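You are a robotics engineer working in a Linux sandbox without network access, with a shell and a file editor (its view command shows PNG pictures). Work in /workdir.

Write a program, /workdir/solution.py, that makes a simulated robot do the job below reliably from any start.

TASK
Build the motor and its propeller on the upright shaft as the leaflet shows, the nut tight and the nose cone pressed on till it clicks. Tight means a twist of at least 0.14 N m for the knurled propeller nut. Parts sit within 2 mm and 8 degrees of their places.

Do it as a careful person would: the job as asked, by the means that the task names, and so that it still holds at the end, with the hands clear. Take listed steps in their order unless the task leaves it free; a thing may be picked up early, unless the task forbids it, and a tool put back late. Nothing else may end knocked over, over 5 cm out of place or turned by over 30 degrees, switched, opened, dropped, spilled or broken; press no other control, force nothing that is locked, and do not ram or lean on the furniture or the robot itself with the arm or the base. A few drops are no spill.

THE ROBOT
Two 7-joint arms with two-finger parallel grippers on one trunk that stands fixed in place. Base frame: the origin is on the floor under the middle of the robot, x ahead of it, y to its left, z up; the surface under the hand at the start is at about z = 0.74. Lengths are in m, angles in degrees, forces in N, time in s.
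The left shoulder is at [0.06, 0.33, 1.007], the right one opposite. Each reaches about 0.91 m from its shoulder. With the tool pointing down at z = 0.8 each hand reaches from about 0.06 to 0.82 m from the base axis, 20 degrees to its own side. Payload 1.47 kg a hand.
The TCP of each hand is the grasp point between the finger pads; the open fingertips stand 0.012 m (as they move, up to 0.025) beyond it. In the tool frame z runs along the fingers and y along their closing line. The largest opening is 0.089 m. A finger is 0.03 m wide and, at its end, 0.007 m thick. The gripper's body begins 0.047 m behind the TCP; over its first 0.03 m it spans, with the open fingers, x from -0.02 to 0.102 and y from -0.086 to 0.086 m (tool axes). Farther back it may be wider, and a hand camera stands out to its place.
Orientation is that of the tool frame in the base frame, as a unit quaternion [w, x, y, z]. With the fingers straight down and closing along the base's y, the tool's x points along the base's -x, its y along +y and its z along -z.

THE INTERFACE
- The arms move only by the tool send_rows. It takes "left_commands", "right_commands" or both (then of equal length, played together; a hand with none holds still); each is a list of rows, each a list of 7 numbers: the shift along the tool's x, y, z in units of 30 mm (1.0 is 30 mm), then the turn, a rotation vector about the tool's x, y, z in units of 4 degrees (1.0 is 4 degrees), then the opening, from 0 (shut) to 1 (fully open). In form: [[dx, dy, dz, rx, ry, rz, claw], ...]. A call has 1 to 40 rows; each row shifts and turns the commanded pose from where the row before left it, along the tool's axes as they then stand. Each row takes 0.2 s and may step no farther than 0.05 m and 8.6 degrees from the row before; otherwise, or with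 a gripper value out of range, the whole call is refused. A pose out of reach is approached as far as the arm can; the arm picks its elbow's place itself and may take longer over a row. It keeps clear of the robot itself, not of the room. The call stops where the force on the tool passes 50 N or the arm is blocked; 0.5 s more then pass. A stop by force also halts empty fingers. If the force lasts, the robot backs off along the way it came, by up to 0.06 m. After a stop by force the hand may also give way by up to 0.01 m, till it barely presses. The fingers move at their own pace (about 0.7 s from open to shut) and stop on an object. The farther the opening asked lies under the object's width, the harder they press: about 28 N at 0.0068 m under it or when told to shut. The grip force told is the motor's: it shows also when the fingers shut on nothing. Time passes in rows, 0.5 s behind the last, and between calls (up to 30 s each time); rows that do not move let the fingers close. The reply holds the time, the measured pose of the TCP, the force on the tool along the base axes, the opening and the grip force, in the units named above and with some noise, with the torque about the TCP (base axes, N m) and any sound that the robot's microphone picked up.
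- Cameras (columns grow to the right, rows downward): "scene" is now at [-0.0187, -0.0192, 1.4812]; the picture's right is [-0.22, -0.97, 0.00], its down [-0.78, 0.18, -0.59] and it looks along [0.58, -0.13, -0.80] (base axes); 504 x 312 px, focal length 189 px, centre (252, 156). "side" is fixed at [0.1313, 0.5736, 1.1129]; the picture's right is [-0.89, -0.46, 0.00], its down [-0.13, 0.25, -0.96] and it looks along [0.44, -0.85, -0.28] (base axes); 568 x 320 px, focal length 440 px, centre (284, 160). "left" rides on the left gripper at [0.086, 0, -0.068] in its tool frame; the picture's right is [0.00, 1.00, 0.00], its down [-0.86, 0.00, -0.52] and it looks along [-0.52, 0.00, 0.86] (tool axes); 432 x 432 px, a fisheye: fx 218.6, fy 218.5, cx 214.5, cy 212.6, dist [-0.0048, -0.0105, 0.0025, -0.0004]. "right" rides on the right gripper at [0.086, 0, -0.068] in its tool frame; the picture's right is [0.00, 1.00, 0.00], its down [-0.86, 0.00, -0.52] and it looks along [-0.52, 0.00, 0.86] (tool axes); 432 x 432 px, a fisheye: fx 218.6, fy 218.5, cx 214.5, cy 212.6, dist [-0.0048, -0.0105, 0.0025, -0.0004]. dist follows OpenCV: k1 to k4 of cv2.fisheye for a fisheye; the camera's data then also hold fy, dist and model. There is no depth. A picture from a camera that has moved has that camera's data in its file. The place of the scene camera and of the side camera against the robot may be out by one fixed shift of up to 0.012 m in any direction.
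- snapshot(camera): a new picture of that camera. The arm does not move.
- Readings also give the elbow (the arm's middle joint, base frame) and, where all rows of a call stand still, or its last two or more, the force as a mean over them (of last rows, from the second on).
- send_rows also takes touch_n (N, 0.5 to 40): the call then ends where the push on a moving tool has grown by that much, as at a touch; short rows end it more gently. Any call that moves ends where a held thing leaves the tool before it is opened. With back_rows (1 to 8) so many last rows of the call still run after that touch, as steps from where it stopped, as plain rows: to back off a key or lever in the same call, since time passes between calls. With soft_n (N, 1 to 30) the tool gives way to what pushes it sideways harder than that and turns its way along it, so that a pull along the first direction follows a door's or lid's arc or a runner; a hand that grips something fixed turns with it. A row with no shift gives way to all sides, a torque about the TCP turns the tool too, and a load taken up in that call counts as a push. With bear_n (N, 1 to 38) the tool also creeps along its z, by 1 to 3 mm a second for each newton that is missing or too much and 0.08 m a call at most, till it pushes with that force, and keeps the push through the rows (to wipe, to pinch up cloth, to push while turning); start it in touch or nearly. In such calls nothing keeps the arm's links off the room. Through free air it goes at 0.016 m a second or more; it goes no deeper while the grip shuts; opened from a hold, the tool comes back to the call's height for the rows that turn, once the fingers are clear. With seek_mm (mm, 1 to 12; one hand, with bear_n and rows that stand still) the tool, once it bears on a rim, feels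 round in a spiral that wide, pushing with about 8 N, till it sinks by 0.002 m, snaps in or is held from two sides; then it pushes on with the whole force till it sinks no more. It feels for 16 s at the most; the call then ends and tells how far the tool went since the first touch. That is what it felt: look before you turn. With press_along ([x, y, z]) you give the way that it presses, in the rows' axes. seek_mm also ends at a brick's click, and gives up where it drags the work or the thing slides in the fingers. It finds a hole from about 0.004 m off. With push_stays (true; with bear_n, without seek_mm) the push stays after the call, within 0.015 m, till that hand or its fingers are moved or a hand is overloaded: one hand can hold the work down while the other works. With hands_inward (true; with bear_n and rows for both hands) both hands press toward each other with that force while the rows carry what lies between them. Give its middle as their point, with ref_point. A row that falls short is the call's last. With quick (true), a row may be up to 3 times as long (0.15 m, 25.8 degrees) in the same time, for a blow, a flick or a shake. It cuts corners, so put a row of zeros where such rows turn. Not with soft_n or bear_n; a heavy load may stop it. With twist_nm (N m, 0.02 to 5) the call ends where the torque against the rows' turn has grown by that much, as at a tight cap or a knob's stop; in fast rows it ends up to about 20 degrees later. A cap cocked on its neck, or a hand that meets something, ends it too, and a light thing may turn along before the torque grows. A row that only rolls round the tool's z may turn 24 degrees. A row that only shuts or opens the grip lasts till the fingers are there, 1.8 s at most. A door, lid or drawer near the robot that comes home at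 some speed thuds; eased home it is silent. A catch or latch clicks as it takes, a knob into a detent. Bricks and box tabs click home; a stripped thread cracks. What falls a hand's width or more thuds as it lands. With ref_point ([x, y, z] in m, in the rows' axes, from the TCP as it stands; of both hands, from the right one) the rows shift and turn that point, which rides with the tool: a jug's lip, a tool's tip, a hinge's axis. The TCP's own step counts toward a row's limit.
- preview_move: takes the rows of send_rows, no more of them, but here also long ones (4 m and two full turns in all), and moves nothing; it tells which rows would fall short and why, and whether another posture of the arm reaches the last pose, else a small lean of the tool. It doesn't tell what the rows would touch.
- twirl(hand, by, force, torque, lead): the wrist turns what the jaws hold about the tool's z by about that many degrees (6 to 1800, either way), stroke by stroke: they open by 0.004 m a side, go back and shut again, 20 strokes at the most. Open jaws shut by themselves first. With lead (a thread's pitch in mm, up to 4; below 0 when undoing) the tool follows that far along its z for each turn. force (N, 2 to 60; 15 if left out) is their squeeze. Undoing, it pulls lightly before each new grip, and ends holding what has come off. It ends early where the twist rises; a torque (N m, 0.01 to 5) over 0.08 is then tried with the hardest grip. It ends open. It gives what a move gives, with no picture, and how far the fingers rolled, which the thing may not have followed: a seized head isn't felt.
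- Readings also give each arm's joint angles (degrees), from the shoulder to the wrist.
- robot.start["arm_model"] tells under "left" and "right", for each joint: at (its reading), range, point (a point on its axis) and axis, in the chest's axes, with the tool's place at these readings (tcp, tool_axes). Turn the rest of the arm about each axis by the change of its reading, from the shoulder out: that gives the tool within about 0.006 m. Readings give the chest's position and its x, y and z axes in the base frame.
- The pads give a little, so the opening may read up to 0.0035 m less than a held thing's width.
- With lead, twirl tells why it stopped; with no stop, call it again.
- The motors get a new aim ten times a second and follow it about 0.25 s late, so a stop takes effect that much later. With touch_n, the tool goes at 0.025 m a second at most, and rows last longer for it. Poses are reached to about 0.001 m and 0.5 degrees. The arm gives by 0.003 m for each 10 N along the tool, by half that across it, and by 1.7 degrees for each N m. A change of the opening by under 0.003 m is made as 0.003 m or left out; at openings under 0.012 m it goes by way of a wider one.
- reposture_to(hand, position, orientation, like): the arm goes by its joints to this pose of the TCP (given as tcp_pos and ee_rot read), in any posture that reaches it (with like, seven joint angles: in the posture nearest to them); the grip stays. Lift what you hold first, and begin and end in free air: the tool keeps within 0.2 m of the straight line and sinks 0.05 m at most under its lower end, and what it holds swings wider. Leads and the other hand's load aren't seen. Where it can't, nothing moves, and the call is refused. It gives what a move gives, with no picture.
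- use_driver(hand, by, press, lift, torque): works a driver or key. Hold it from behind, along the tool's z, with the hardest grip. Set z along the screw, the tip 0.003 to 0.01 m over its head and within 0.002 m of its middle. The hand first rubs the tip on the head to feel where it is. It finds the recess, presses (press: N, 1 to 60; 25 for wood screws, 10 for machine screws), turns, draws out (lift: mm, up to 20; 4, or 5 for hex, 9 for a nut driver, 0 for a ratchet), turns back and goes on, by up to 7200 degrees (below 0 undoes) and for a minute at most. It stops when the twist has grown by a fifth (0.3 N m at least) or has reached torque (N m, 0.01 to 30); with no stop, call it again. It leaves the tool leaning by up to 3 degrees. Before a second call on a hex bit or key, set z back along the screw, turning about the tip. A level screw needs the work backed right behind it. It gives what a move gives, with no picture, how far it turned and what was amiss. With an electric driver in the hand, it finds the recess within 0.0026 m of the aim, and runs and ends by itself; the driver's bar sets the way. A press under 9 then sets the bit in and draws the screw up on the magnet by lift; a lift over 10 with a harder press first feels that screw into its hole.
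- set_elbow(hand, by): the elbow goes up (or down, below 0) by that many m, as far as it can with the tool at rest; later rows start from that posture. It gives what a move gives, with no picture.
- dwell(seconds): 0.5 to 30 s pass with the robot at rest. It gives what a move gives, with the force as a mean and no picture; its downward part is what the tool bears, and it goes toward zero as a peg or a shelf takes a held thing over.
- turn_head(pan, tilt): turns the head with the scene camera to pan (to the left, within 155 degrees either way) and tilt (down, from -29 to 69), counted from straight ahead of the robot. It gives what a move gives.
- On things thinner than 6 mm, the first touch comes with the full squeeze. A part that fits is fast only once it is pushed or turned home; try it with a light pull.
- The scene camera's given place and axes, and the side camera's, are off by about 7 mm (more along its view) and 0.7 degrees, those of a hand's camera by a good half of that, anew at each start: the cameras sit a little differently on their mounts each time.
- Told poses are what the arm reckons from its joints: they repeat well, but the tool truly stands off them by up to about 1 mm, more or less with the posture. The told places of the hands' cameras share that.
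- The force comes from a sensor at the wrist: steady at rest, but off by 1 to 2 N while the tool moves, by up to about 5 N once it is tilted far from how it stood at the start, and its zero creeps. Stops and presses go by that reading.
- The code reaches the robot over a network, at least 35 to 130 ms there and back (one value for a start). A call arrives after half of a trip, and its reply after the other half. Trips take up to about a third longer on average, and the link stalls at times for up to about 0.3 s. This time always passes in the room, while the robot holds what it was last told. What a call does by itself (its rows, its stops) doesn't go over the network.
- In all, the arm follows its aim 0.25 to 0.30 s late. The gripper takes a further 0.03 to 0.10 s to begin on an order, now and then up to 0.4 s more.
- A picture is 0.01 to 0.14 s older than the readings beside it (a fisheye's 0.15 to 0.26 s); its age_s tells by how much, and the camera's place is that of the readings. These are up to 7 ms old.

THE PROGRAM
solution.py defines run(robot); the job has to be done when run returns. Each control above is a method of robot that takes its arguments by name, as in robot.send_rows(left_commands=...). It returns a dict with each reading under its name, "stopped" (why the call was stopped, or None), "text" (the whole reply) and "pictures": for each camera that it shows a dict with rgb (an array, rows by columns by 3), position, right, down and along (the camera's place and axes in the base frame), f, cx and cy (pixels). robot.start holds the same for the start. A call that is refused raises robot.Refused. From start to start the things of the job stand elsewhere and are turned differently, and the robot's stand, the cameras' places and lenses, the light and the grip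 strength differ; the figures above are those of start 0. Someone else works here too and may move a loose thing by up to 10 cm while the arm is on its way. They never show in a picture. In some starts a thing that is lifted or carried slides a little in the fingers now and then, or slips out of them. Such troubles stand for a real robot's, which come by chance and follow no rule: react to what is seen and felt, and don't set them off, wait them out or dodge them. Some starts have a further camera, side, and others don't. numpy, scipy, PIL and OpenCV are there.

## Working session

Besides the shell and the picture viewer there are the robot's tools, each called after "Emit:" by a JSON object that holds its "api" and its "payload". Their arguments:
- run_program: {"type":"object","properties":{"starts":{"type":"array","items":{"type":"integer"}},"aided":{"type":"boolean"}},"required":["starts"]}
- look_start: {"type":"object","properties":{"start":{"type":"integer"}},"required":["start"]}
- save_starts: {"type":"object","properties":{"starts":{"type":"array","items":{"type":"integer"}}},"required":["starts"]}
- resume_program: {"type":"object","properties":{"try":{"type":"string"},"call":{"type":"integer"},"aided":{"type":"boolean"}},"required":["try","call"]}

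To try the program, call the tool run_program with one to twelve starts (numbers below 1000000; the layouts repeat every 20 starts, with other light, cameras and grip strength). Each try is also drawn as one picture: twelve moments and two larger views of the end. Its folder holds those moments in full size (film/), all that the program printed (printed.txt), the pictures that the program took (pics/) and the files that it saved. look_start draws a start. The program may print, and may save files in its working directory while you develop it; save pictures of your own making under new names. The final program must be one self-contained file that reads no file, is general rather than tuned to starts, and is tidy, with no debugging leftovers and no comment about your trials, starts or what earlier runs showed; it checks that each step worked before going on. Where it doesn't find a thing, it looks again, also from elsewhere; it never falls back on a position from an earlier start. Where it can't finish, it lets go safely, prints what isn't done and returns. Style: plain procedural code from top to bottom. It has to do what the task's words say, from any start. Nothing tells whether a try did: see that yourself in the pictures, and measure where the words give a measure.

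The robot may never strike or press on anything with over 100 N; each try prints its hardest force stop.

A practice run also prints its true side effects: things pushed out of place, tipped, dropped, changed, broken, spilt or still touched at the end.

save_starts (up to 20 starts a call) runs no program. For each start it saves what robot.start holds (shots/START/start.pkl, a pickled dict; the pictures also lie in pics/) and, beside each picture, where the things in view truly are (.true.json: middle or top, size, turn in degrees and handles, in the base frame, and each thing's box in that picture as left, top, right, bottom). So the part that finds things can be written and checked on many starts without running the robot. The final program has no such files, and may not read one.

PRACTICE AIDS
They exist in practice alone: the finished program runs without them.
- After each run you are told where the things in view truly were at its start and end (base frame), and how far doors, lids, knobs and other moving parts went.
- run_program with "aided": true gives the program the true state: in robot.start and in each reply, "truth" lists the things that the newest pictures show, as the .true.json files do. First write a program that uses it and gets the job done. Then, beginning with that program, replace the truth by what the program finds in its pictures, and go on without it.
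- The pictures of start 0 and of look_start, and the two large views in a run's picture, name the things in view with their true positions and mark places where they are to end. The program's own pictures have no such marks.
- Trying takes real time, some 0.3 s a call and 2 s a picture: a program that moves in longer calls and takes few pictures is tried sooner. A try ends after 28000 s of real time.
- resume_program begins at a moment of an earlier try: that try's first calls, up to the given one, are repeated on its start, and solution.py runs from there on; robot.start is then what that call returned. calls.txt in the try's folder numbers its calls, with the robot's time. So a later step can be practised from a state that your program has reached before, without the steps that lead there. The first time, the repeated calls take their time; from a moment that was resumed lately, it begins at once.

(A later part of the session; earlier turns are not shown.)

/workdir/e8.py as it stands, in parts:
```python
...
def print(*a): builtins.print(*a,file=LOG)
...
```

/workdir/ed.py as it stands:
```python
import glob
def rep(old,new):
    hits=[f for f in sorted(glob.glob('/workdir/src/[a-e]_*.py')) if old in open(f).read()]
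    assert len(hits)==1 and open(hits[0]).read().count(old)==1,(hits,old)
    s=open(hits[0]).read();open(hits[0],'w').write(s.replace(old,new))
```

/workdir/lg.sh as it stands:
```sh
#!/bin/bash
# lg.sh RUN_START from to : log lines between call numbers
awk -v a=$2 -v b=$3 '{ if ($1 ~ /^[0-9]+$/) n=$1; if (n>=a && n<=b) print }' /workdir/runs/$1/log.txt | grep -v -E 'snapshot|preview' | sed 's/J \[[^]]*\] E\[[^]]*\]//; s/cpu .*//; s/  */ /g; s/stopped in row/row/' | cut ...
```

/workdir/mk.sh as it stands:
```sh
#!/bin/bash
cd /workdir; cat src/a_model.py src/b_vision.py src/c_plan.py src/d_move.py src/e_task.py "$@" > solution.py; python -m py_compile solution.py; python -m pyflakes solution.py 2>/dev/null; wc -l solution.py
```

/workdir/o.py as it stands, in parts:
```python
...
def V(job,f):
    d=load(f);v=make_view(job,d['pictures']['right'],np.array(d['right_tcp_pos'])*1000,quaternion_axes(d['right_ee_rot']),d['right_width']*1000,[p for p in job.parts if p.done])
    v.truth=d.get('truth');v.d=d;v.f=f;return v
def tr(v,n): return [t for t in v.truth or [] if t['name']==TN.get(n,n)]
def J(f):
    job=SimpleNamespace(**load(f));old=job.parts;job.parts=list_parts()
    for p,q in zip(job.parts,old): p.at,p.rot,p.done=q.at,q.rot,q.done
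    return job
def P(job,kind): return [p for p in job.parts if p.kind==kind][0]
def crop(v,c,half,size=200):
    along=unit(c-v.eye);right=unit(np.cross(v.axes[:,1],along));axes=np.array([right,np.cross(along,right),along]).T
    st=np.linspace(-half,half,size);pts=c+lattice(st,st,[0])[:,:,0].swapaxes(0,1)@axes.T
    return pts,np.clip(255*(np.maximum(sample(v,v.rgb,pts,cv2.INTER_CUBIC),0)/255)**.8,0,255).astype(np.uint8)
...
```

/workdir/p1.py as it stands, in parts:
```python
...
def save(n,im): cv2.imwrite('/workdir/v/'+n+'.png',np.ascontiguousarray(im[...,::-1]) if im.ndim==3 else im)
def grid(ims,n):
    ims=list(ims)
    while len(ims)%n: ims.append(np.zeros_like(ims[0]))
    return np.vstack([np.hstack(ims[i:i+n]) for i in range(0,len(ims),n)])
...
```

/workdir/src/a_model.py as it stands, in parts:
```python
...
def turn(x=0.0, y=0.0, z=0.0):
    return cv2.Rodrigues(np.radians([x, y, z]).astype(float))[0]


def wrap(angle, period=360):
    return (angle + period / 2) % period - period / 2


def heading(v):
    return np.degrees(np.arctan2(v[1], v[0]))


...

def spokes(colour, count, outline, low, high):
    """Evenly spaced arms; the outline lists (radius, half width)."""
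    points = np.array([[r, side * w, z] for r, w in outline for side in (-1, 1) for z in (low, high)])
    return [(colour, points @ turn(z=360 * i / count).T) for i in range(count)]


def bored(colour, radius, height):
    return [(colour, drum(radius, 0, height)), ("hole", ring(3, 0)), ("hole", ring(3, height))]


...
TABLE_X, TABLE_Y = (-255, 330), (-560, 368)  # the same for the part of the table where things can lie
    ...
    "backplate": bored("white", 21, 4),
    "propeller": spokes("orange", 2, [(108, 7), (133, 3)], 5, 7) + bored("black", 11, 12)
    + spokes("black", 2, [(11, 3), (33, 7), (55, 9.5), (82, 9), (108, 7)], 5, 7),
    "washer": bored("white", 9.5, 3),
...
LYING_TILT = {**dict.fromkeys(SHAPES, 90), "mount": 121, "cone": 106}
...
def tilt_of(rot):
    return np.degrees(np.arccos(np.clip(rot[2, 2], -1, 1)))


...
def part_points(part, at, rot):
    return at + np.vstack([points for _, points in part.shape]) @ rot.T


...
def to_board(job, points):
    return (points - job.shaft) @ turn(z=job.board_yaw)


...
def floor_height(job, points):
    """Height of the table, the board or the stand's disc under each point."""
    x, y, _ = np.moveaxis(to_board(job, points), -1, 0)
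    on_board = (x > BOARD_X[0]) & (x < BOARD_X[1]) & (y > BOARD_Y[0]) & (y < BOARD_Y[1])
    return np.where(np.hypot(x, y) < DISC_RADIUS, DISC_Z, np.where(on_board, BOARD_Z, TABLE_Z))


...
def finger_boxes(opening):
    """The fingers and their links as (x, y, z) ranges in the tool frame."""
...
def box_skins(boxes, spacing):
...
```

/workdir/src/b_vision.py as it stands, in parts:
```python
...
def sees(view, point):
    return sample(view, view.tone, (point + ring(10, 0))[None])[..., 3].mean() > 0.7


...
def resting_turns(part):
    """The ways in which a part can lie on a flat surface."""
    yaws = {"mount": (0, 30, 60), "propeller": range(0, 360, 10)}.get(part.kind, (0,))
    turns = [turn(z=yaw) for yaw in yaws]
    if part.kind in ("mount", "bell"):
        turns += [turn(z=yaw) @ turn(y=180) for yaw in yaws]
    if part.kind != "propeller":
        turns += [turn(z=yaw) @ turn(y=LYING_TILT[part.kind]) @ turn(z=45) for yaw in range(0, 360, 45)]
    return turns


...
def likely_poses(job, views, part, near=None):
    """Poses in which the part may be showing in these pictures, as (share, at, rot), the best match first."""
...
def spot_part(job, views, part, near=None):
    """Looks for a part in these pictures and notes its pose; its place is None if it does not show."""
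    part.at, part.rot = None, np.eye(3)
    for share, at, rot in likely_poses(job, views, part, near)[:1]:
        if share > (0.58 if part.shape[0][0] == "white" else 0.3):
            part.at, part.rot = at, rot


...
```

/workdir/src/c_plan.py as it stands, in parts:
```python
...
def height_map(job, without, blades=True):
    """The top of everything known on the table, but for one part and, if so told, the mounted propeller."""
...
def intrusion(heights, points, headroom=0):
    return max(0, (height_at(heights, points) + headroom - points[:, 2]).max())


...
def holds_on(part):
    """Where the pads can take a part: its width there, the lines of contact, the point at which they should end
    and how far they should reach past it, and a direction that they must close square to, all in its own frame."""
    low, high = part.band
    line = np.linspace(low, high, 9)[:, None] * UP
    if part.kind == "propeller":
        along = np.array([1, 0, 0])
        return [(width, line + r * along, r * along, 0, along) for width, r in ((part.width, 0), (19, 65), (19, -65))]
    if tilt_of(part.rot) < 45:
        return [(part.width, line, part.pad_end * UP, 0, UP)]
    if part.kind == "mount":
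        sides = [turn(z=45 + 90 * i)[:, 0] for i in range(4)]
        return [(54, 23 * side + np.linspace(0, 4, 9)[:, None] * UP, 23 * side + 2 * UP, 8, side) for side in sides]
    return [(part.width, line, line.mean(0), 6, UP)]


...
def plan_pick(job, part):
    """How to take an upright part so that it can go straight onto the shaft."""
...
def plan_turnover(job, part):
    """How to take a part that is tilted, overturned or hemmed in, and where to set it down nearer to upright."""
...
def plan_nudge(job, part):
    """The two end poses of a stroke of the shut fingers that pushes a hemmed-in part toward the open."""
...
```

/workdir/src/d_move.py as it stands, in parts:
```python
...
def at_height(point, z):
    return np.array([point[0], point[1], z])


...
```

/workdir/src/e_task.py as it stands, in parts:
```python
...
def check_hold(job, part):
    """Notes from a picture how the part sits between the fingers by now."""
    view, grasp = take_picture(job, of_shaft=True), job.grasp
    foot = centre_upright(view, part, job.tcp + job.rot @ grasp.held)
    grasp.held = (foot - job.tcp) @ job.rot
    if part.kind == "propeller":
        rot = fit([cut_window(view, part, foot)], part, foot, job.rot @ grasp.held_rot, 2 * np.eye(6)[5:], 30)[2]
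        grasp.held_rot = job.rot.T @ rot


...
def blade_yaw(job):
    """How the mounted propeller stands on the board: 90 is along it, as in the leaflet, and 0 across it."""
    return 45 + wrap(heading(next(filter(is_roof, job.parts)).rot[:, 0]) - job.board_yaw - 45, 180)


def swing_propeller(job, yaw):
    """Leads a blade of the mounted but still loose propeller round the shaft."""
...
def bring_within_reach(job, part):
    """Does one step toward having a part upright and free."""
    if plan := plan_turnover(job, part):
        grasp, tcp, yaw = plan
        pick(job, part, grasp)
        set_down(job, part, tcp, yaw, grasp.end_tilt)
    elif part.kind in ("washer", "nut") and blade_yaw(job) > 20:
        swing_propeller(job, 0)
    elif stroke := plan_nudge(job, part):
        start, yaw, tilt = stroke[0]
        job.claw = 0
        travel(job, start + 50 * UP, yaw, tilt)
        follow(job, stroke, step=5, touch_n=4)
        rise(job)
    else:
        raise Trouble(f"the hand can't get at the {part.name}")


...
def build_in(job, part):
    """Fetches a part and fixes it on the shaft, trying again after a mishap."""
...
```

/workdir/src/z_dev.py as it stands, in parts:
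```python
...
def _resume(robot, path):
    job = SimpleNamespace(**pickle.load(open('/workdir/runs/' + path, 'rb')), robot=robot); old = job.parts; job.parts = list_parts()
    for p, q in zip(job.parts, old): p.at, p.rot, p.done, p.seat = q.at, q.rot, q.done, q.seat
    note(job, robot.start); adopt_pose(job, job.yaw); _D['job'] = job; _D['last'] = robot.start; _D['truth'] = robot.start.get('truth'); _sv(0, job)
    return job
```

```bash
cd /workdir && for r in 010 011 012 013 014 015 016 017; do python sd.py $r 2>/dev/null | awk '/^##/{h=$2} /SLIP/{print h, $0}' | cut -c1-170; done; ls runs | sed 's/_.*//' | sort | uniq -c | tr '\n' ' '; cat o.py; cat t9.py
```

```text
011_start3    stator 60-158 turn, SLIP@set_down, T[426 164 759]/0, turn, SLIP@thread, T[519 -34 759]/0
013_start24    bell 135-187 SLIP@thread, T[529 -94 764]/0
013_start24    nose cone 304-554 turn, SLIP@set_down, T[ -27 -429 11]/107, search:was not foundx9
013_start27    nut 278-336 SLIP@pick, SLIP@thread, T[ 666 -499 768]/0
013_start35    cross mount 47-99 SLIP@thread, T[556 14 763]/0
013_start36    stator 72-313 SLIP@thread, T[ 589 -165 770]/90, search:was not foundx9
013_start38    stator 72-124 SLIP@thread, T[537 71 759]/0
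014_start13    cross mount 48-99 SLIP@thread, T[ 427 -128 763]/0
014_start24    nose cone 268-361 turn, SLIP@thread, T[ 562 -456 766]/0
014_start36    bell 130-181 SLIP@thread, T[486 -35 764]/0
015_start40    nut 235-292 SLIP@thread, T[ 548 -336 756]/0
015_start42    lower bearing 28-47 SLIP@seat
015_start49    propeller 196-239 SLIP@thread, T[ 431 -377 759]/11
016_start72    bell 198-219 SLIP@thread
016_start74    cross mount 45-146 DROP, T[ 521 -142 770]/16, turn, SLIP@thread, T[518 42 763]/0
017_start68    bell 152-237 DROP, T[ 442 -110 764]/0, SLIP@thread, T[ 460 -126 764]/0
017_start70    bell 173-258 DROP, T[ 517 -102 764]/0, SLIP@thread, T[ 524 -120 764]/0
017_start72    nut 721-873 SLIP@thread, T[ 496 -394 756]/0, noplan, swing, noplan, swing
017_start74    stator 104-157 SLIP@pick, pick:not gripped properly, T[547 -45 759]/0
      1 002       1 003       1 004       1 005       1 006       6 007      12 008       1 009       2 010       8 011       1 012      12 013       6 014      12 015       6 016       6 017       4 019 import sys,pickle,time,glob,os
exec(''.join(open(f'/workdir/src/{n}.py').read() for n in ('a_model','b_vision','c_plan','d_move','e_task')))
from p1 import load,save,grid
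np.set_printoptions(suppress=True,linewidth=200,precision=2)
TN=dict(bearing='ball bearing',mount='cross mount',stator='copper stator',spacer='brass spacer',bell='motor bell',hub='blue drive hub',backplate='spinner backplate',propeller='black propeller',washer='white washer',nut='knurled propeller nut',cone='green nose cone')
def V(job,f):
    d=load(f);v=make_view(job,d['pictures']['right'],np.array(d['right_tcp_pos'])*1000,quaternion_axes(d['right_ee_rot']),d['right_width']*1000,[p for p in job.parts if p.done])
    v.truth=d.get('truth');v.d=d;v.f=f;return v
def tr(v,n): return [t for t in v.truth or [] if t['name']==TN.get(n,n)]
def J(f):
    job=SimpleNamespace(**load(f));old=job.parts;job.parts=list_parts()
    for p,q in zip(job.parts,old): p.at,p.rot,p.done=q.at,q.rot,q.done
    return job
def P(job,kind): return [p for p in job.parts if p.kind==kind][0]
def crop(v,c,half,size=200):
    along=unit(c-v.eye);right=unit(np.cross(v.axes[:,1],along));axes=np.array([right,np.cross(along,right),along]).T
    st=np.linspace(-half,half,size);pts=c+lattice(st,st,[0])[:,:,0].swapaxes(0,1)@axes.T
    return pts,np.clip(255*(np.maximum(sample(v,v.rgb,pts,cv2.INTER_CUBIC),0)/255)**.8,0,255).astype(np.uint8)
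def overlay(v,part,at,rot,size=200):
    c=at+rot[:,2]*part.height/2;w=cut_window(v,part,c)
    half=max(np.abs(p).max() for _,p in part.shape)+20
    im=crop(v,c,half,size)[1]
    L=cv2.resize(draw(w,part,at,rot).reshape(WINDOW,WINDOW),(size,size),interpolation=cv2.INTER_NEAREST_EXACT);L[L==1]=0
    e=(L!=np.roll(L,1,0))|(L!=np.roll(L,1,1));im[e]=im[e]//2+np.array([0,127,127],np.uint8)
    return im
def g3(a): return np.repeat(np.clip(a*255,0,255).astype(np.uint8)[...,None],3,2)
from o import *
ims=[]
def show(run,kind,ns,half,c=None):
    job=J(f'runs/{run}/job.pkl')
    fs=[f for f in sorted(glob.glob(f'runs/{run}/p0*')) if ns[0]<=int(f.split('/')[-1][1:5])<=ns[1]]
    views=[V(job,f) for f in fs]
    T=[t for v in views for t in tr(v,kind)]
    c=np.array(T[-1]['centre'])*1000 if c is None else np.array(c,float)
    vs=sorted((v for v in views if sees(v,c)),key=lambda v:np.linalg.norm(v.eye-c))[:3]
    print(run,kind,c,[(v.f.split('/')[-1][:5],round(np.linalg.norm(v.eye-c))) for v in vs])
    ims.extend(([crop(v,c,half,200)[1] for v in vs]+[np.zeros((200,200,3),np.uint8)]*3)[:3])
if __name__=='__main__':
    show('016_start70','bell',(200,208),45);show('016_start70','bell',(230,238),45)
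    show('016_start74','bell',(211,219),45);show('016_start74','bell',(241,249),45)
    show('016_start72','bell',(230,260),45)
    show('016_start63','spacer',(230,250),25);show('016_start60','spacer',(330,359),25);show('016_start60','spacer',(150,175),25,(566,106,755))
    save('a',grid(ims,6))
```

```bash
cd /workdir && cat > t18.py <<'E'
from o import *
ims=[]
def show(run,kind,ns,half,size=420):
    job=J(f'runs/{run}/job.pkl')
    fs=[f for f in sorted(glob.glob(f'runs/{run}/p0*')) if ns[0]<=int(f.split('/')[-1][1:5])<=ns[1]]
    views=[V(job,f) for f in fs]
    T=[t for v in views for t in tr(v,kind)]
    c=np.array(T[-1]['centre'])*1000;print(T[-1])
    vs=sorted((v for v in views if sees(v,c)),key=lambda v:np.linalg.norm(v.eye-c))[:3]
    ims.extend(([crop(v,c,half,size)[1] for v in vs]+[np.zeros((size,size,3),np.uint8)]*3)[:3])
show('019_start72','propeller',(416,445),150)
show('019_start68','propeller',(250,260),150)
save('a',grid(ims,3))
E
python t18.py; cat p1.py | head -30
```

```text
{'name': 'black propeller', 'centre': [0.361, -0.274, 0.761], 'size': [0.268, 0.025, 0.012], 'yaw': -84.0, 'tilt': 75, 'foot_top_z': [0.746, 0.776]}
{'name': 'black propeller', 'centre': [0.502, -0.213, 0.769], 'size': [0.268, 0.025, 0.012], 'yaw': -77.0, 'tilt': 180, 'foot_top_z': [0.763, 0.775]}
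import numpy as np, cv2, pickle, time
from scipy.spatial.transform import Rotation as Rot
from scipy.optimize import least_squares, minimize
np.set_printoptions(suppress=True,linewidth=200,precision=2)
UP=np.array([0,0,1.])
def load(p): return pickle.load(open(p,'rb'))
def save(n,im): cv2.imwrite('/workdir/v/'+n+'.png',np.ascontiguousarray(im[...,::-1]) if im.ndim==3 else im)
def grid(ims,n):
    ims=list(ims)
    while len(ims)%n: ims.append(np.zeros_like(ims[0]))
    return np.vstack([np.hstack(ims[i:i+n]) for i in range(0,len(ims),n)])
def unit(v): return v/np.linalg.norm(v,axis=-1,keepdims=True)
def mkview(d,cam='right'):
    c=d['pictures'][cam]
    return dict(rgb=c['rgb'].astype(np.float32),eye=np.array(c['position'])*1000,axes=np.array([c['right'],c['down'],c['along']]).T,lens=c,
      tcp=np.array(d['right_tcp_pos'])*1000,R=Rot.from_quat(d['right_ee_rot'],scalar_first=True).as_matrix(),w=d['right_width']*1000,truth=d.get('truth'))
def corrected(v,k):
    return dict(v,eye=v['eye']+v['axes']@k[:3],axes=v['axes']@Rot.from_rotvec(k[3:6],degrees=True).as_matrix())
def project(v,P):
    d=(P-v['eye'])@v['axes'];c=v['lens']
    r=np.hypot(d[...,0],d[...,1])+1e-9;t=np.arctan2(r,d[...,2]);k=c['dist'];t2=t*t
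    s=t*(1+t2*(k[0]+t2*(k[1]+t2*(k[2]+t2*k[3]))))/r
    return d[...,:2]*s[...,None]*[c['f'],c['fy']]+[c['cx'],c['cy']]
def sample(v,P,key='rgb'):
    uv=project(v,P).astype(np.float32)
    return cv2.remap(v[key],uv,None,cv2.INTER_CUBIC)
A=np.linspace(0,2*np.pi,72,endpoint=False);RING=np.c_[np.cos(A),np.sin(A),0*A]
OPP=np.array([[1/3,1/3,1/3],[1,-1,0],[.6,.6,-1.2]]).T
def rims(v,centre,radii,span):
    px=np.linalg.norm(centre-v['eye'])/v['lens']['f']
```

View /workdir/v/a.png

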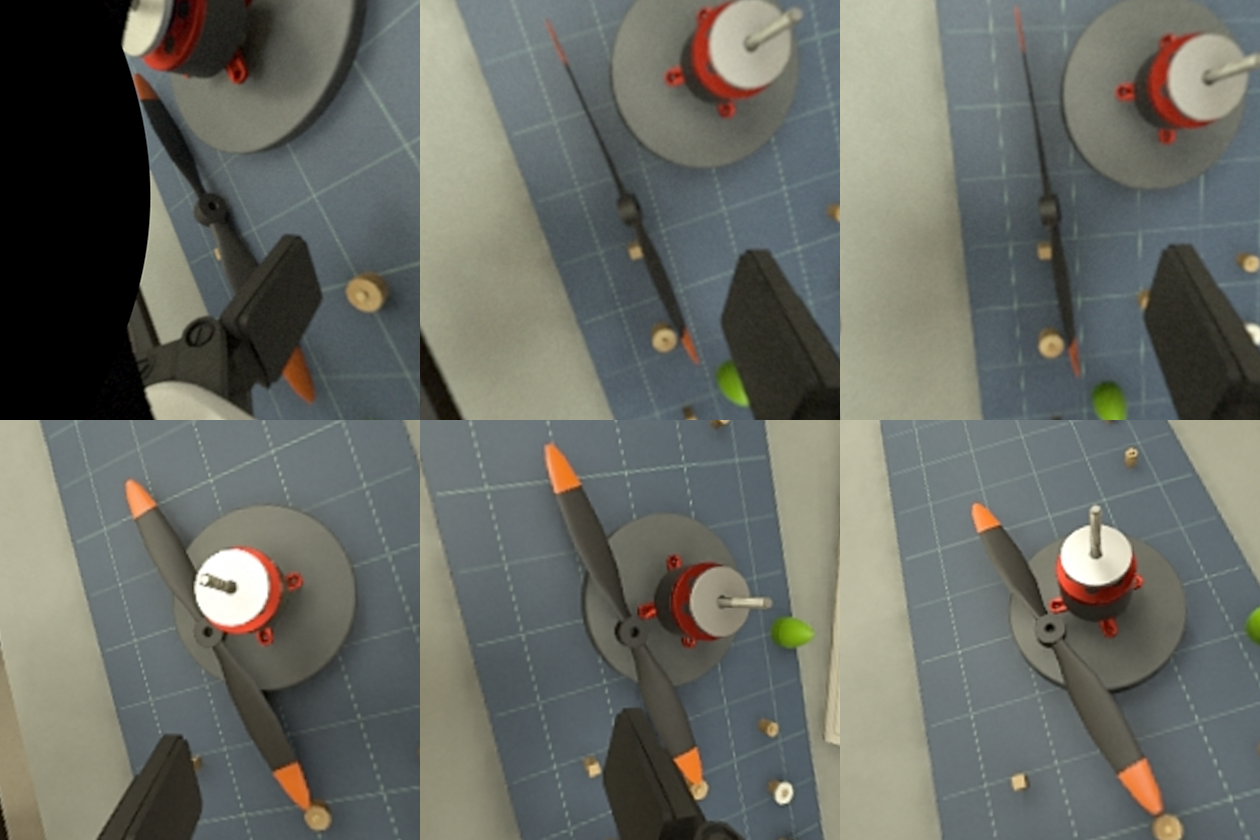

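```bash
cd /workdir && cat > t19.py <<'E'
from o import *
import o
def views_of(run,ns):
    job=J(sorted(glob.glob(f'runs/{run}/job_*.pkl'),key=lambda f:abs(int(f.split('_')[-1][:-4])-ns[0]))[0])
    fs=[f for f in sorted(glob.glob(f'runs/{run}/p0*search*')) if ns[0]<=int(f.split('/')[-1][1:5])<=ns[1]]
    return job,[V(job,f) for f in fs]
def shape(pitch,k):
    def sp(colour,outline):
        pts=np.array([[r,s*w*k,z+s*w*pitch] for r,w in outline for s in(-1,1) for z in(5,7)])
        return [(colour,pts@turn(z=180*i).T) for i in range(2)]
    return sp("orange",[(108, 7), (133, 3)])+bored("black",11,12)+sp("black",[(11, 3), (33, 7), (55, 9.5), (82, 9), (108, 7)])
rt=o.resting_turns
def rt2(part):
    return [turn(z=yaw)@turn(x=r) for yaw in range(0,360,10) for r in (0,75,-75)]
o.resting_turns=rt2
if __name__=='__main__':
  for run,ns in (('019_start72',(387,399)),('019_start72',(400,406)),('019_start72',(416,422)),('019_start72',(423,436)),('019_start68',(270,276)),('019_start61',(455,470))):
    job,views=views_of(run,ns);p=P(job,'propeller');T=[t for v in views for t in tr(v,'propeller')][-1]
    print(run,len(views),T['centre'],T['tilt'])
    for pitch,k in ((0,1),(.3,1),(-.3,1),(0,1.15)):
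        p.shape=shape(pitch,k);t=time.time()
        r=likely_poses(job,views,p)
        print('  ',pitch,k,[(round(float(s),2),(a+6*R[:,2]).round(),round(tilt_of(R))) for s,a,R in r[:2]],round(time.time()-t,1))
E
python t19.py
```

```text
019_start72 6 [0.363, -0.274, 0.762] 60
   0 1 [(0.31, array([ 362., -272.,  755.]), 0), (-0.26, array([ 174., -122.,  751.]), 0)] 4.3
   0.3 1 [(0.4, array([ 364., -275.,  760.]), 75)] 4.3
   -0.3 1 [(0.28, array([ 362., -273.,  755.]), 0)] 4.4
   0 1.15 [(0.27, array([ 362., -274.,  755.]), 0)] 4.4
019_start72 3 [0.363, -0.274, 0.762] 60
   0 1 [(0.38, array([ 362., -273.,  755.]), 0)] 3.5
   0.3 1 [(0.48, array([ 363., -273.,  762.]), 75)] 3.5
   -0.3 1 [(0.38, array([ 362., -273.,  755.]), 0)] 3.4
   0 1.15 [(0.32, array([ 362., -273.,  755.]), 0)] 3.4
019_start72 3 [0.361, -0.274, 0.761] 75
   0 1 [(0.28, array([ 361., -273.,  760.]), 75)] 1.8
   0.3 1 [(0.31, array([ 361., -271.,  760.]), 75)] 1.8
   -0.3 1 [(0.03, array([ 360., -275.,  755.]), 0)] 1.8
   0 1.15 [(0.3, array([ 361., -271.,  761.]), 75)] 1.8
019_start72 7 [0.361, -0.274, 0.761] 75
   0 1 [(0.23, array([ 361., -273.,  761.]), 75)] 2.2
   0.3 1 [(0.25, array([ 361., -272.,  761.]), 75)] 2.3
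   -0.3 1 [(0.08, array([ 360., -272.,  761.]), 75)] 2.2
   0 1.15 [(0.23, array([ 361., -272.,  759.]), 75)] 2.2
019_start68 3 [0.502, -0.213, 0.769] 180
   0 1 [(0.59, array([ 503., -215.,  767.]), 0), (0.57, array([ 502., -214.,  767.]), 0)] 4.0
   0.3 1 [(0.57, array([ 503., -214.,  767.]), 0), (0.55, array([ 503., -215.,  767.]), 0)] 4.1
   -0.3 1 [(0.63, array([ 503., -214.,  767.]), 0), (0.6, array([ 502., -215.,  767.]), 0)] 4.1
   0 1.15 [(0.71, array([ 503., -215.,  767.]), 0)] 1.3
019_start61 7 [0.472, -0.301, 0.757] 13
   0 1 [(0.37, array([ 474., -299.,  755.]), 0), (0.27, array([ 473., -301.,  755.]), 0)] 4.7
   0.3 1 [(0.43, array([ 472., -301.,  755.]), 0), (0.3, array([ 473., -300.,  755.]), 0)] 4.8
   -0.3 1 [(0.47, array([ 473., -300.,  755.]), 0)] 4.7
   0 1.15 [(0.49, array([ 472., -299.,  755.]), 0), (0.36, array([ 473., -299.,  755.]), 0)] 4.9
```

```bash
cd /workdir && python - <<'E'
from ed import rep
rep('''def spokes(colour, count, outline, low, high):
    """Evenly spaced arms; the outline lists (radius, half width)."""
    points = np.array([[r, side * w, z] for r, w in outline for side in (-1, 1) for z in (low, high)])''',
'''def spokes(colour, count, outline, low, high, pitch=0):
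    """Evenly spaced arms; the outline lists (radius, half width)."""
    points = np.array([[r, y, z + pitch * y] for r, half in outline for y in (-half, half) for z in (low, high)])''')
rep('''    "propeller": spokes("orange", 2, [(108, 7), (133, 3)], 5, 7) + bored("black", 11, 12)
    + spokes("black", 2, [(11, 3), (33, 7), (55, 9.5), (82, 9), (108, 7)], 5, 7),''',
'''    "propeller": spokes("orange", 2, [(108, 8), (133, 3.5)], 5, 7, 0.25) + bored("black", 11, 12)
    + spokes("black", 2, [(11, 3.5), (33, 8), (55, 11), (82, 10.5), (108, 8)], 5, 7, 0.25),''')
rep('''    if part.kind != "propeller":
        turns += [turn(z=yaw) @ turn(y=LYING_TILT[part.kind]) @ turn(z=45) for yaw in range(0, 360, 45)]
    return turns''','''    if part.kind == "propeller":
        return turns + [turn(z=yaw) @ turn(x=roll) for yaw in yaws for roll in (-75, 75)]
    return turns + [turn(z=yaw) @ turn(y=LYING_TILT[part.kind]) @ turn(z=45) for yaw in range(0, 360, 45)]''')
rep('''if share > (0.58 if part.shape[0][0] == "white" else 0.3):''','''if share > {"white": 0.58, "orange": 0.2}.get(part.shape[0][0], 0.3):''')
rep('''((part.width, 0), (19, 65), (19, -65))''','''((part.width, 0), (25, 65), (25, -65))''')
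rep('''    elif part.kind in ("washer", "nut") and blade_yaw(job) > 20:
        swing_propeller(job, 0)''','''    elif part.kind in ("washer", "nut") and abs(wrap(across - blade_yaw(job), 180)) > 10:
        swing_propeller(job, across)''')
rep('''    """Does one step toward having a part upright and free."""
''','''    """Does one step toward having a part upright and free."""
    across = 45 + wrap(heading(to_board(job, part.at)) + 45, 180)
''')
E
cat t17.py; cat t8.py
```

```text
from o import *
import o
o.can_follow=lambda *a:True
for run,n,name in (('017_start74',446,'backplate'),('017_start68',380,'propeller')):
    n=max(k for k in (int(f.split('_')[-1][:-4]) for f in glob.glob(f'runs/{run}/job_*.pkl')) if k<=n)
    job=J(f'runs/{run}/job_{n}.pkl');part=[p for p in job.parts if p.name==name][0]
    print(part.at-job.shaft);t=time.time();print(plan_nudge(job,part),time.time()-t);print(plan_turnover(job,part))
job=J('runs/017_start74/job_444.pkl') if os.path.exists('runs/017_start74/job_444.pkl') else J(sorted(glob.glob('runs/017_start74/job_4??.pkl'))[-1]);part=P(job,'backplate');part.at[2]=749
print([(p.name,p.at-job.shaft,round(tilt_of(p.rot)),round(heading(p.rot[:,0]))) for p in job.parts if not p.done and p.at is not None])
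print(plan_nudge(job,part),plan_turnover(job,part))
h=height_map(job,None);c=((part.at[:2]-MAP_CORNER)/2).astype(int)
save('a',cv2.resize(g3((h[c[0]-40:c[0]+40,c[1]-40:c[1]+40]-735)/50),None,fx=5,fy=5,interpolation=0))
# shares at true places (positives) and at empty pegs / free spots (negatives)
from o import *
import collections
rng=np.random.default_rng(0)
for run in sorted(sum((glob.glob(f'runs/{r}_*') for r in sys.argv[1:]),[])):
    job=J(f'{run}/job.pkl');pos=collections.defaultdict(list);neg=collections.defaultdict(list)
    for f in sorted(glob.glob(f'{run}/p0*.pkl'))[:60]:
        if 'held' in f: continue
        v=V(job,f)
        for p in job.parts:
            if p.at is None or p.name.startswith('upper'): continue
            m=p.at+p.rot[:,2]*p.height/2
            if not sees(v,m) or np.linalg.norm(v.eye-m)>300: continue
            T=[np.array(t['centre'])*1000 for t in tr(v,p.kind)]
            w=[cut_window(v,p,m)]
            _,at,rot=fit(w,p,p.at,p.rot,np.diag([2,2,0,0,0,2])[[0,1,5]],15);sh=match_share(w,p,at,rot)
            if T and min(np.linalg.norm(t-m) for t in T)<5: pos[p.kind].append(sh)
            elif T and min(np.linalg.norm((t-job.shaft)[:2]) for t in T)<5: neg[p.kind].append(sh)
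    print(run[5:].ljust(12),' '.join(f"{k[:4]} {min(pos[k]):5.2f}/{np.median(pos[k]):4.2f}/{max(neg[k]+[-1]):5.2f}" for k in SHAPES if pos[k]))
```

```bash
cd /workdir && python - <<'E'
from ed import rep
rep('''    """The two end poses of a stroke of the shut fingers that pushes a hemmed-in part toward the open."""''',
'''    """The two end poses of a stroke of the shut fingers that pushes a part toward the open, or off its edge."""''')
rep('''    fingers, bottom = box_skins(finger_boxes(0), 6), outline[:, 2].min()
''','''    fingers, top = box_skins(finger_boxes(0), 6), outline[:, 2].max()
    on_edge = tilt_of(part.rot) > 55 and part.height < 15
    level = top - 7 if on_edge else outline[:, 2].min() + 1
''')
rep('''tips[:, 2].min() + np.ptp(outline[:, 2])]''','''tips[:, 2].min() + top - level]''')
rep('''at_height(behind, bottom + 1 - tips[:, 2].min())''','''at_height(behind, level - tips[:, 2].min())''')
rep('''                + 3 * (side % 180 == 0) + 100 * (to_board(job, middle + 36 * way)[0] < TABLE_X[0] + 60))''',
'''                + 3 * (side % 180 == 0) + 100 * (to_board(job, middle + 36 * way)[0] < TABLE_X[0] + 60)
                + 60 * on_edge * (1 - abs(way @ part.rot[:, 2])))''')
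E
cat src/y_res.py; ls runs/019_start72/job_4[01]*.pkl runs/019_start68/job_2[45]*.pkl runs/019_start61/job_5*.pkl | tr '\n' ' '; ./lg.sh 019_start61 497 560 150 | grep -v -E '^[0-9]+ search|confirm'; sed -n '413,416p' runs/019_start72/calls.txt | cut -c1-100
```

```text
def _run(robot):
    job = _resume(robot, '011_start17/job_259.pkl')
    build_in(job, job.parts[-1])
runs/019_start61/job_50.pkl runs/019_start61/job_515.pkl runs/019_start61/job_517.pkl runs/019_start61/job_52.pkl runs/019_start61/job_520.pkl runs/019_start61/job_524.pkl runs/019_start61/job_528.pkl runs/019_start61/job_532.pkl runs/019_start61/job_536.pkl runs/019_start61/job_547.pkl runs/019_start61/job_551.pkl runs/019_start61/job_555.pkl runs/019_start61/job_558.pkl runs/019_start61/job_56.pkl runs/019_start61/job_561.pkl runs/019_start61/job_565.pkl runs/019_start61/job_569.pkl runs/019_start61/job_572.pkl runs/019_start61/job_575.pkl runs/019_start61/job_579.pkl runs/019_start61/job_583.pkl runs/019_start61/job_586.pkl runs/019_start61/job_589.pkl runs/019_start61/job_593.pkl runs/019_start61/job_597.pkl runs/019_start68/job_246.pkl runs/019_start68/job_248.pkl runs/019_start68/job_250.pkl runs/019_start68/job_252.pkl runs/019_start68/job_254.pkl runs/019_start68/job_256.pkl runs/019_start68/job_258.pkl runs/019_start72/job_401.pkl runs/019_start72/job_403.pkl runs/019_start72/job_405.pkl runs/019_start72/job_409.pkl runs/019_start72/job_41.pkl runs/019_start72/job_416.pkl runs/019_start72/job_418.pkl 497 pick 749.5 [ 612. -350. 928.3] y69 t25 F [0.2, -1.2, 0.9] w88.3 T[ 615 -340 762]/0 
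498 pick 751.1 [ 611.5 -349.7 805.7] y69 t25 F [0.2, -0.9, 1.0] w35.2 T[ 615 -340 762]/0 
500 pick touc 753.4 [ 611.9 -348.6 782.1] y69 t25 F [0.1, -0.7, 0.8] w35.2 T[ 615 -340 762]/0 
501 pick 754.8 [ 611.9 -348.7 782. ] y69 t25 F [0.0, -0.8, 0.8] w17.6 T[ 615 -340 763]/0 
502 pick 756.2 [ 611.6 -348.3 797.5] y69 t25 F [0.1, -1.2, 0.9] w17.6 T[ 615 -340 778]/1 
503 thread 760.6 [ 546.1 -175.6 912.3] y88 t25 F [-0.2, -1.1, 1.1] w17.6 T[ 546 -166 893]/1 
504 thread 762.0 [ 546. -175.6 912.3] y88 t25 F [-0.1, -1.0, 1.0] w26.9 T[ 573 -180 764]/180 
505 thread 763.6 [ 546. -175.6 912.3] y88 t25 F [-0.1, -1.0, 0.9] w0.0 T[ 573 -180 764]/180 
 ! TESTDROP washer [ 5.7 -26.3 912.3] T[ 573 -180 764]/180
506 thread 765.2 [ 546. -175.6 912.3] y88 t25 F [-0.2, -1.1, 1.1] w30.7 T[ 573 -180 764]/180 
507 feel_top 766.2 [ 540.4 -151.7 933.4] y88 t35 F [-0.6, -1.5, 0.5] w30.7 T[ 573 -180 764]/180 
508 feel_top 767.9 [ 540.5 -152. 933.3] y88 t35 F [-0.7, -1.5, 0.7] w8.0 T[ 573 -180 764]/180 
509 feel_top touc 775.3 [ 540. -151.2 870.6] y88 t35 F [-0.8, -1.6, 1.4] w8.0 T[ 573 -180 764]/180 row 33: TOUCH
 * feel_top -3.3 
510 seat 776.1 [ 539.6 -151.2 878.4] y88 t35 F [-0.6, -1.4, 0.9] w8.0 T[ 573 -180 764]/180 
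511 seat 777.5 [ 539.7 -151.1 878.6] y88 t35 F [-0.7, -1.4, 0.6] w30.7 T[ 573 -180 764]/180 
512 seat 778.5 [ 540.3 -151.2 929.2] y88 t35 F [-0.1, -1.5, 1.2] w30.7 T[ 573 -180 764]/180 
 ! TROUBLE seat the washer is not on the shaft
513 let_go 779.3 [ 540.3 -150.8 929.1] y88 t35 F [-0.3, -1.6, 0.7] w30.7 T[ 573 -180 764]/180 
514 build_in 780.8 [ 540.1 -148.9 929.1] y90 t25 F [-0.6, -0.9, 0.6] w88.8 T[ 573 -180 764]/180 
 * centre_stand [ 0.9 -0.2 0. ] 
 * fit_anyhow washer 0.61 [ 572.9 -179.5 761. ] 0 
 * fit_anyhow washer -0.96 [ 596.8 -158.4 770.5] 90 
 * fit_anyhow washer -1.00 [ 502. -167.5 768.6] 90 
 * spot_part washer [ 572.9 -179.5 762.5] tilt 0 hd 0 T[ 573 -180 764]/180 
 * fit_anyhow washer 0.85 [ 572.8 -179.4 761. ] 0 
 * spot_part washer [ 572.8 -179.4 762.5] tilt 0 hd 0 T[ 573 -180 764]/180 
 * plan_pick None 
 * plan_turnover None 
537 swing_propeller 805.1 [ 613.8 -240.6 928.5] y76 t25 F [0.0, -1.2, 0.5] w52.8 T[ 573 -180 764]/180 
538 swing_propeller 806.5 [ 540.4 -219.6 929.6] y90 t-0 F [0.3, -0.3, 0.2] w52.8 T[ 573 -180 764]/180 
539 swing_propeller 807.9 [ 540.6 -218.9 878.2] y90 t-0 F [0.3, 0.0, 0.4] w52.8 T[ 573 -180 764]/180 
540 swing_propeller touc 809.8 [ 540.9 -219.1 853. ] y90 t-0 F [0.5, -0.5, 0.3] w52.8 T[ 573 -180 764]/180 
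541 swing_propeller 811.4 [ 540.8 -219. 852.9] y90 t-0 F [0.5, -0.6, 0.2] w25.3 T[ 573 -180 764]/180 
542 swing_propeller touc 816.5 [ 470.5 -149.2 852.8] y0 t-0 F [-0.1, -0.6, 0.5] w24.8 T[ 573 -180 764]/180 
543 swing_propeller 818.3 [ 470.6 -149.2 852.8] y0 t-0 F [0.2, -0.5, 0.4] w38.4 T[ 573 -180 764]/180 
544 swing_propeller 819.5 [ 470.3 -149.1 928.9] y0 t0 F [0.8, -0.2, 0.1] w38.4 T[ 573 -180 764]/180 
 * fit_anyhow washer 0.85 [ 572.6 -179.6 761. ] 0 
 * spot_part washer [ 572.6 -179.6 762.5] tilt 0 hd 0 T[ 573 -180 764]/180 
 * plan_pick None 
 * plan_turnover None 
 * plan_nudge None 
556 let_go 834.4 [ 613.3 -241.3 929.2] y76 t25 F [-0.2, -1.0, 0.7] w88.8 T[ 573 -180 764]/180 
557 build_in 836.0 [ 540.2 -148.7 929. ] y90 t25 F [-0.3, -1.6, 1.0] w88.8 T[ 573 -180 764]/180 
 * centre_stand [ 0.2 -0.1 0. ] 
413 610.8 s send_rows
414 612.4 s send_rows
415 614.0 s send_rows
416 614.1 s snapshot
```

```bash
cd /workdir && cat > t20.py <<'E'
from o import *
import o
o.can_follow=lambda *a:True
job=J('runs/019_start61/job_547.pkl');part=P(job,'washer');prop=P(job,'propeller')
for r in (38,45,55,78):
  out=[]
  for a in (-135,-90,-42,0,45,135,180):
    part.at=job.shaft+turn(z=a)@[r,0,0];part.at[2]=floor_height(job,part.at);part.rot=np.eye(3)
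    if intrusion(height_map(job,part,False),part_points(part,part.at,part.rot))>1: out.append('  -  ');continue
    across = 45 + wrap(heading(to_board(job, part.at)) + 45, 180);prop.rot=turn(z=across)
    g=plan_pick(job,part)
    out.append(f'P{g.cost:4.0f}' if g else 'T    ' if plan_turnover(job,part) else 'N    ' if plan_nudge(job,part) else 'XXXXX')
  print(r,out,flush=True)
E
time python t20.py
```

```text
38 ['XXXXX', '  -  ', 'XXXXX', '  -  ', 'XXXXX', 'XXXXX', '  -  ']
45 ['N    ', '  -  ', 'N    ', 'XXXXX', 'N    ', 'N    ', 'XXXXX']
55 ['P  19', 'P  19', 'P  19', 'T    ', 'P  20', 'P  21', 'P  20']
78 ['P  16', 'P  14', 'P  13', '  -  ', 'P  12', 'P  12', 'P  14']
real	0m11.577s
user	0m11.256s
sys	0m0.512s
```

```bash
cd /workdir && cat > mkres.sh <<'E'
#!/bin/bash
# mkres.sh RUN_START:CALL ... : build a solution that resumes (CALL+1 must be a snapshot with a job file)
cd /workdir; python - "$@" <<'P'
import sys
T={}
for a in sys.argv[1:]:
    r,n=a.split(':');n=int(n)
    t=float([l for l in open(f'runs/{r}/calls.txt') if l.split()[0]==str(n)][0].split()[1]);T[t]=f'{r}/job_{n+1}.pkl'
    open('runs/'+T[t])
open('src/y_res.py','w').write(f'''
def _run(robot):
    T = {T}
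    job = _resume(robot, T[min(T, key=lambda t: abs(t - robot.start['t']))])
    try:
        for part in [p for p in job.parts if not p.done][:2]: build_in(job, part)
    except Trouble as e: print(e)
''')
P
./mk.sh src/z_dev.py src/y_res.py
E
chmod +x mkres.sh; ./mkres.sh 019_start72:415 019_start68:245 019_start61:514
```

```text
1508 solution.py
```

Emit:
{"api": "resume_program", "payload": {"try": "019_start72", "call": 415, "aided": true}}

```text
start 72: the program ran to its end; ended at 982 s after 222 calls; force stops 0; side effects: none; picture: runs/020_start72/film.png
truly, at the start (base frame, m): ball bearing middle [0.515, -0.07, 0.764], turned -90.0 degrees; cross mount middle [0.324, 0.103, 0.763], turned 111.0 degrees; copper stator middle [0.367, -0.062, 0.759], turned 64.0 degrees; ball bearing middle [0.515, -0.01, 0.764], turned -90.0 degrees; brass spacer middle [0.515, 0.05, 0.763], turned -90.0 degrees; motor bell middle [0.451, 0.0, 0.764], turned 25.0 degrees; blue drive hub middle [0.515, -0.33, 0.766], turned -90.0 degrees; spinner backplate middle [0.435, -0.355, 0.763], turned -90.0 degrees; black propeller middle [0.355, -0.38, 0.767], turned -90.0 degrees; white washer middle [0.515, -0.39, 0.762], turned -90.0 degrees; knurled propeller nut middle [0.515, -0.45, 0.768], turned -90.0 degrees; green nose cone middle [0.399, -0.437, 0.766], turned -34.0 degrees; motor stand middle [0.44, -0.2, 0.81], turned -90.0 degrees; motor kit board middle [0.43, -0.2, 0.752], turned -90.0 degrees; motor leaflet middle [0.707, -0.174, 0.873], turned -94.0 degrees; yellow cloth middle [0.442, 0.26, 0.758], its own corners [[0.366, 0.37, 0.745], [0.356, 0.191, 0.745], [0.52, 0.176, 0.76], [0.515, 0.346, 0.745]], 38% lying open
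truly, at the end (base frame, m): ball bearing middle [0.44, -0.2, 0.778], turned -128.0 degrees; cross mount middle [0.44, -0.199, 0.791], turned 89.0 degrees; copper stator middle [0.44, -0.199, 0.791], turned 47.0 degrees; ball bearing middle [0.44, -0.2, 0.804], turned -111.0 degrees; brass spacer middle [0.44, -0.2, 0.809], turned -111.0 degrees; motor bell middle [0.44, -0.2, 0.801], turned 14.0 degrees; blue drive hub middle [0.44, -0.2, 0.821], turned -57.0 degrees; spinner backplate middle [0.44, -0.2, 0.828], turned -70.0 degrees; black propeller middle [0.367, -0.273, 0.761], turned -85.0 degrees; white washer middle [0.515, -0.39, 0.762], turned -90.0 degrees; knurled propeller nut middle [0.515, -0.45, 0.768], turned -90.0 degrees; green nose cone middle [0.399, -0.437, 0.766], turned -34.0 degrees; motor stand middle [0.44, -0.2, 0.81], turned -90.0 degrees; motor kit board middle [0.43, -0.2, 0.752], turned -90.0 degrees; pad carton middle [0.39, 0.391, 0.767], turned -90.0 degrees; oil bottle middle [0.463, 0.391, 0.777], turned -90.0 degrees
the propeller could not be stood upright
```

Emit:
{"api": "resume_program", "payload": {"try": "019_start68", "call": 245, "aided": true}}

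```text
start 68: the program ran to its end; ended at 516 s after 82 calls; force stops 0; side effects: none; picture: runs/021_start68/film.png
truly, at the start (base frame, m): ball bearing middle [0.615, -0.07, 0.764], turned -90.0 degrees; cross mount middle [0.559, -0.087, 0.763], turned 91.0 degrees; copper stator middle [0.495, 0.087, 0.759], turned 16.0 degrees; ball bearing middle [0.615, -0.01, 0.764], turned -90.0 degrees; brass spacer middle [0.615, 0.05, 0.763], turned -90.0 degrees; motor bell middle [0.405, -0.076, 0.764], turned 74.0 degrees; blue drive hub middle [0.615, -0.33, 0.766], turned -90.0 degrees; spinner backplate middle [0.535, -0.355, 0.763], turned -90.0 degrees; black propeller middle [0.455, -0.38, 0.767], turned -90.0 degrees; white washer middle [0.615, -0.39, 0.762], turned -90.0 degrees; knurled propeller nut middle [0.615, -0.45, 0.768], turned -90.0 degrees; green nose cone middle [0.651, -0.252, 0.766], turned 172.0 degrees; motor stand middle [0.54, -0.2, 0.81], turned -90.0 degrees; motor kit board middle [0.53, -0.2, 0.752], turned -90.0 degrees; yellow cloth middle [0.542, 0.26, 0.758], its own corners [[0.465, 0.37, 0.745], [0.456, 0.191, 0.745], [0.62, 0.177, 0.76], [0.615, 0.346, 0.745]], 38% lying open
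truly, at the end (base frame, m): ball bearing middle [0.54, -0.2, 0.778], turned -69.0 degrees; cross mount middle [0.54, -0.2, 0.791], turned 91.0 degrees; copper stator middle [0.54, -0.199, 0.791], turned 2.0 degrees; ball bearing middle [0.54, -0.2, 0.804], turned -93.0 degrees; brass spacer middle [0.54, -0.199, 0.809], turned -34.0 degrees; motor bell middle [0.541, -0.2, 0.801], turned 62.0 degrees; blue drive hub middle [0.54, -0.199, 0.82], turned -67.0 degrees; spinner backplate middle [0.54, -0.2, 0.827], turned -64.0 degrees; black propeller middle [0.54, -0.199, 0.835], turned -90.0 degrees; white washer middle [0.54, -0.2, 0.843], turned -69.0 degrees; knurled propeller nut middle [0.615, -0.45, 0.768], turned -90.0 degrees; green nose cone middle [0.651, -0.252, 0.766], turned 172.0 degrees; motor stand middle [0.54, -0.2, 0.81], turned -90.0 degrees; motor kit board middle [0.53, -0.2, 0.752], turned -90.0 degrees; motor leaflet middle [0.835, -0.195, 0.873], turned -105.0 degrees; pad carton middle [0.49, 0.391, 0.767], turned -90.0 degrees
```

Emit:
{"api": "resume_program", "payload": {"try": "019_start61", "call": 514, "aided": true}}

```text
start 61: the program ran to its end; ended at 1037 s after 184 calls; force stops 0; side effects: none; picture: runs/022_start61/film.png
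truly, at the start (base frame, m): cross mount middle [0.452, 0.066, 0.763], turned -175.0 degrees; copper stator middle [0.599, 0.186, 0.758], turned -176.0 degrees; motor bell middle [0.386, -0.061, 0.762], turned 45.0 degrees; blue drive hub middle [0.615, -0.28, 0.766], turned -90.0 degrees; spinner backplate middle [0.535, -0.305, 0.763], turned -90.0 degrees; black propeller middle [0.455, -0.33, 0.767], turned -90.0 degrees; white washer middle [0.615, -0.34, 0.762], turned -90.0 degrees; knurled propeller nut middle [0.615, -0.4, 0.768], turned -90.0 degrees; green nose cone middle [0.637, -0.148, 0.766], turned 155.0 degrees; motor stand middle [0.54, -0.15, 0.81], turned -90.0 degrees; motor kit board middle [0.53, -0.15, 0.752], turned -90.0 degrees; yellow cloth middle [0.542, 0.31, 0.758], its own corners [[0.465, 0.42, 0.745], [0.456, 0.241, 0.745], [0.62, 0.227, 0.76], [0.615, 0.396, 0.745]], 38% lying open
truly, at the end (base frame, m): cross mount middle [0.54, -0.15, 0.791], turned 179.0 degrees; copper stator middle [0.54, -0.15, 0.791], turned 119.0 degrees; motor bell middle [0.54, -0.15, 0.801], turned 134.0 degrees; blue drive hub middle [0.541, -0.15, 0.821], turned -115.0 degrees; spinner backplate middle [0.541, -0.15, 0.828], turned 90.0 degrees; black propeller middle [0.54, -0.149, 0.836], turned -133.0 degrees; white washer middle [0.568, -0.182, 0.764], turned 173.0 degrees; knurled propeller nut middle [0.615, -0.4, 0.768], turned -90.0 degrees; green nose cone middle [0.637, -0.148, 0.766], turned 155.0 degrees; motor stand middle [0.54, -0.15, 0.81], turned -90.0 degrees; motor kit board middle [0.53, -0.15, 0.752], turned -90.0 degrees; motor leaflet middle [0.838, -0.184, 0.873], turned -99.0 degrees; pad carton middle [0.49, 0.441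, 0.767], turned -90.0 degrees; oil bottle middle [0.563, 0.441, 0.777], turned -90.0 degrees; yellow cloth middle [0.542, 0.31, 0.758], its own corners [[0.465, 0.42, 0.745], [0.456, 0.241, 0.745], [0.62, 0.227, 0.76], [0.615, 0.396, 0.745]], 38% lying open; cork block middle [0.638, 0.441, 0.764], turned -90.0 degrees
the washer could not be stood upright
```

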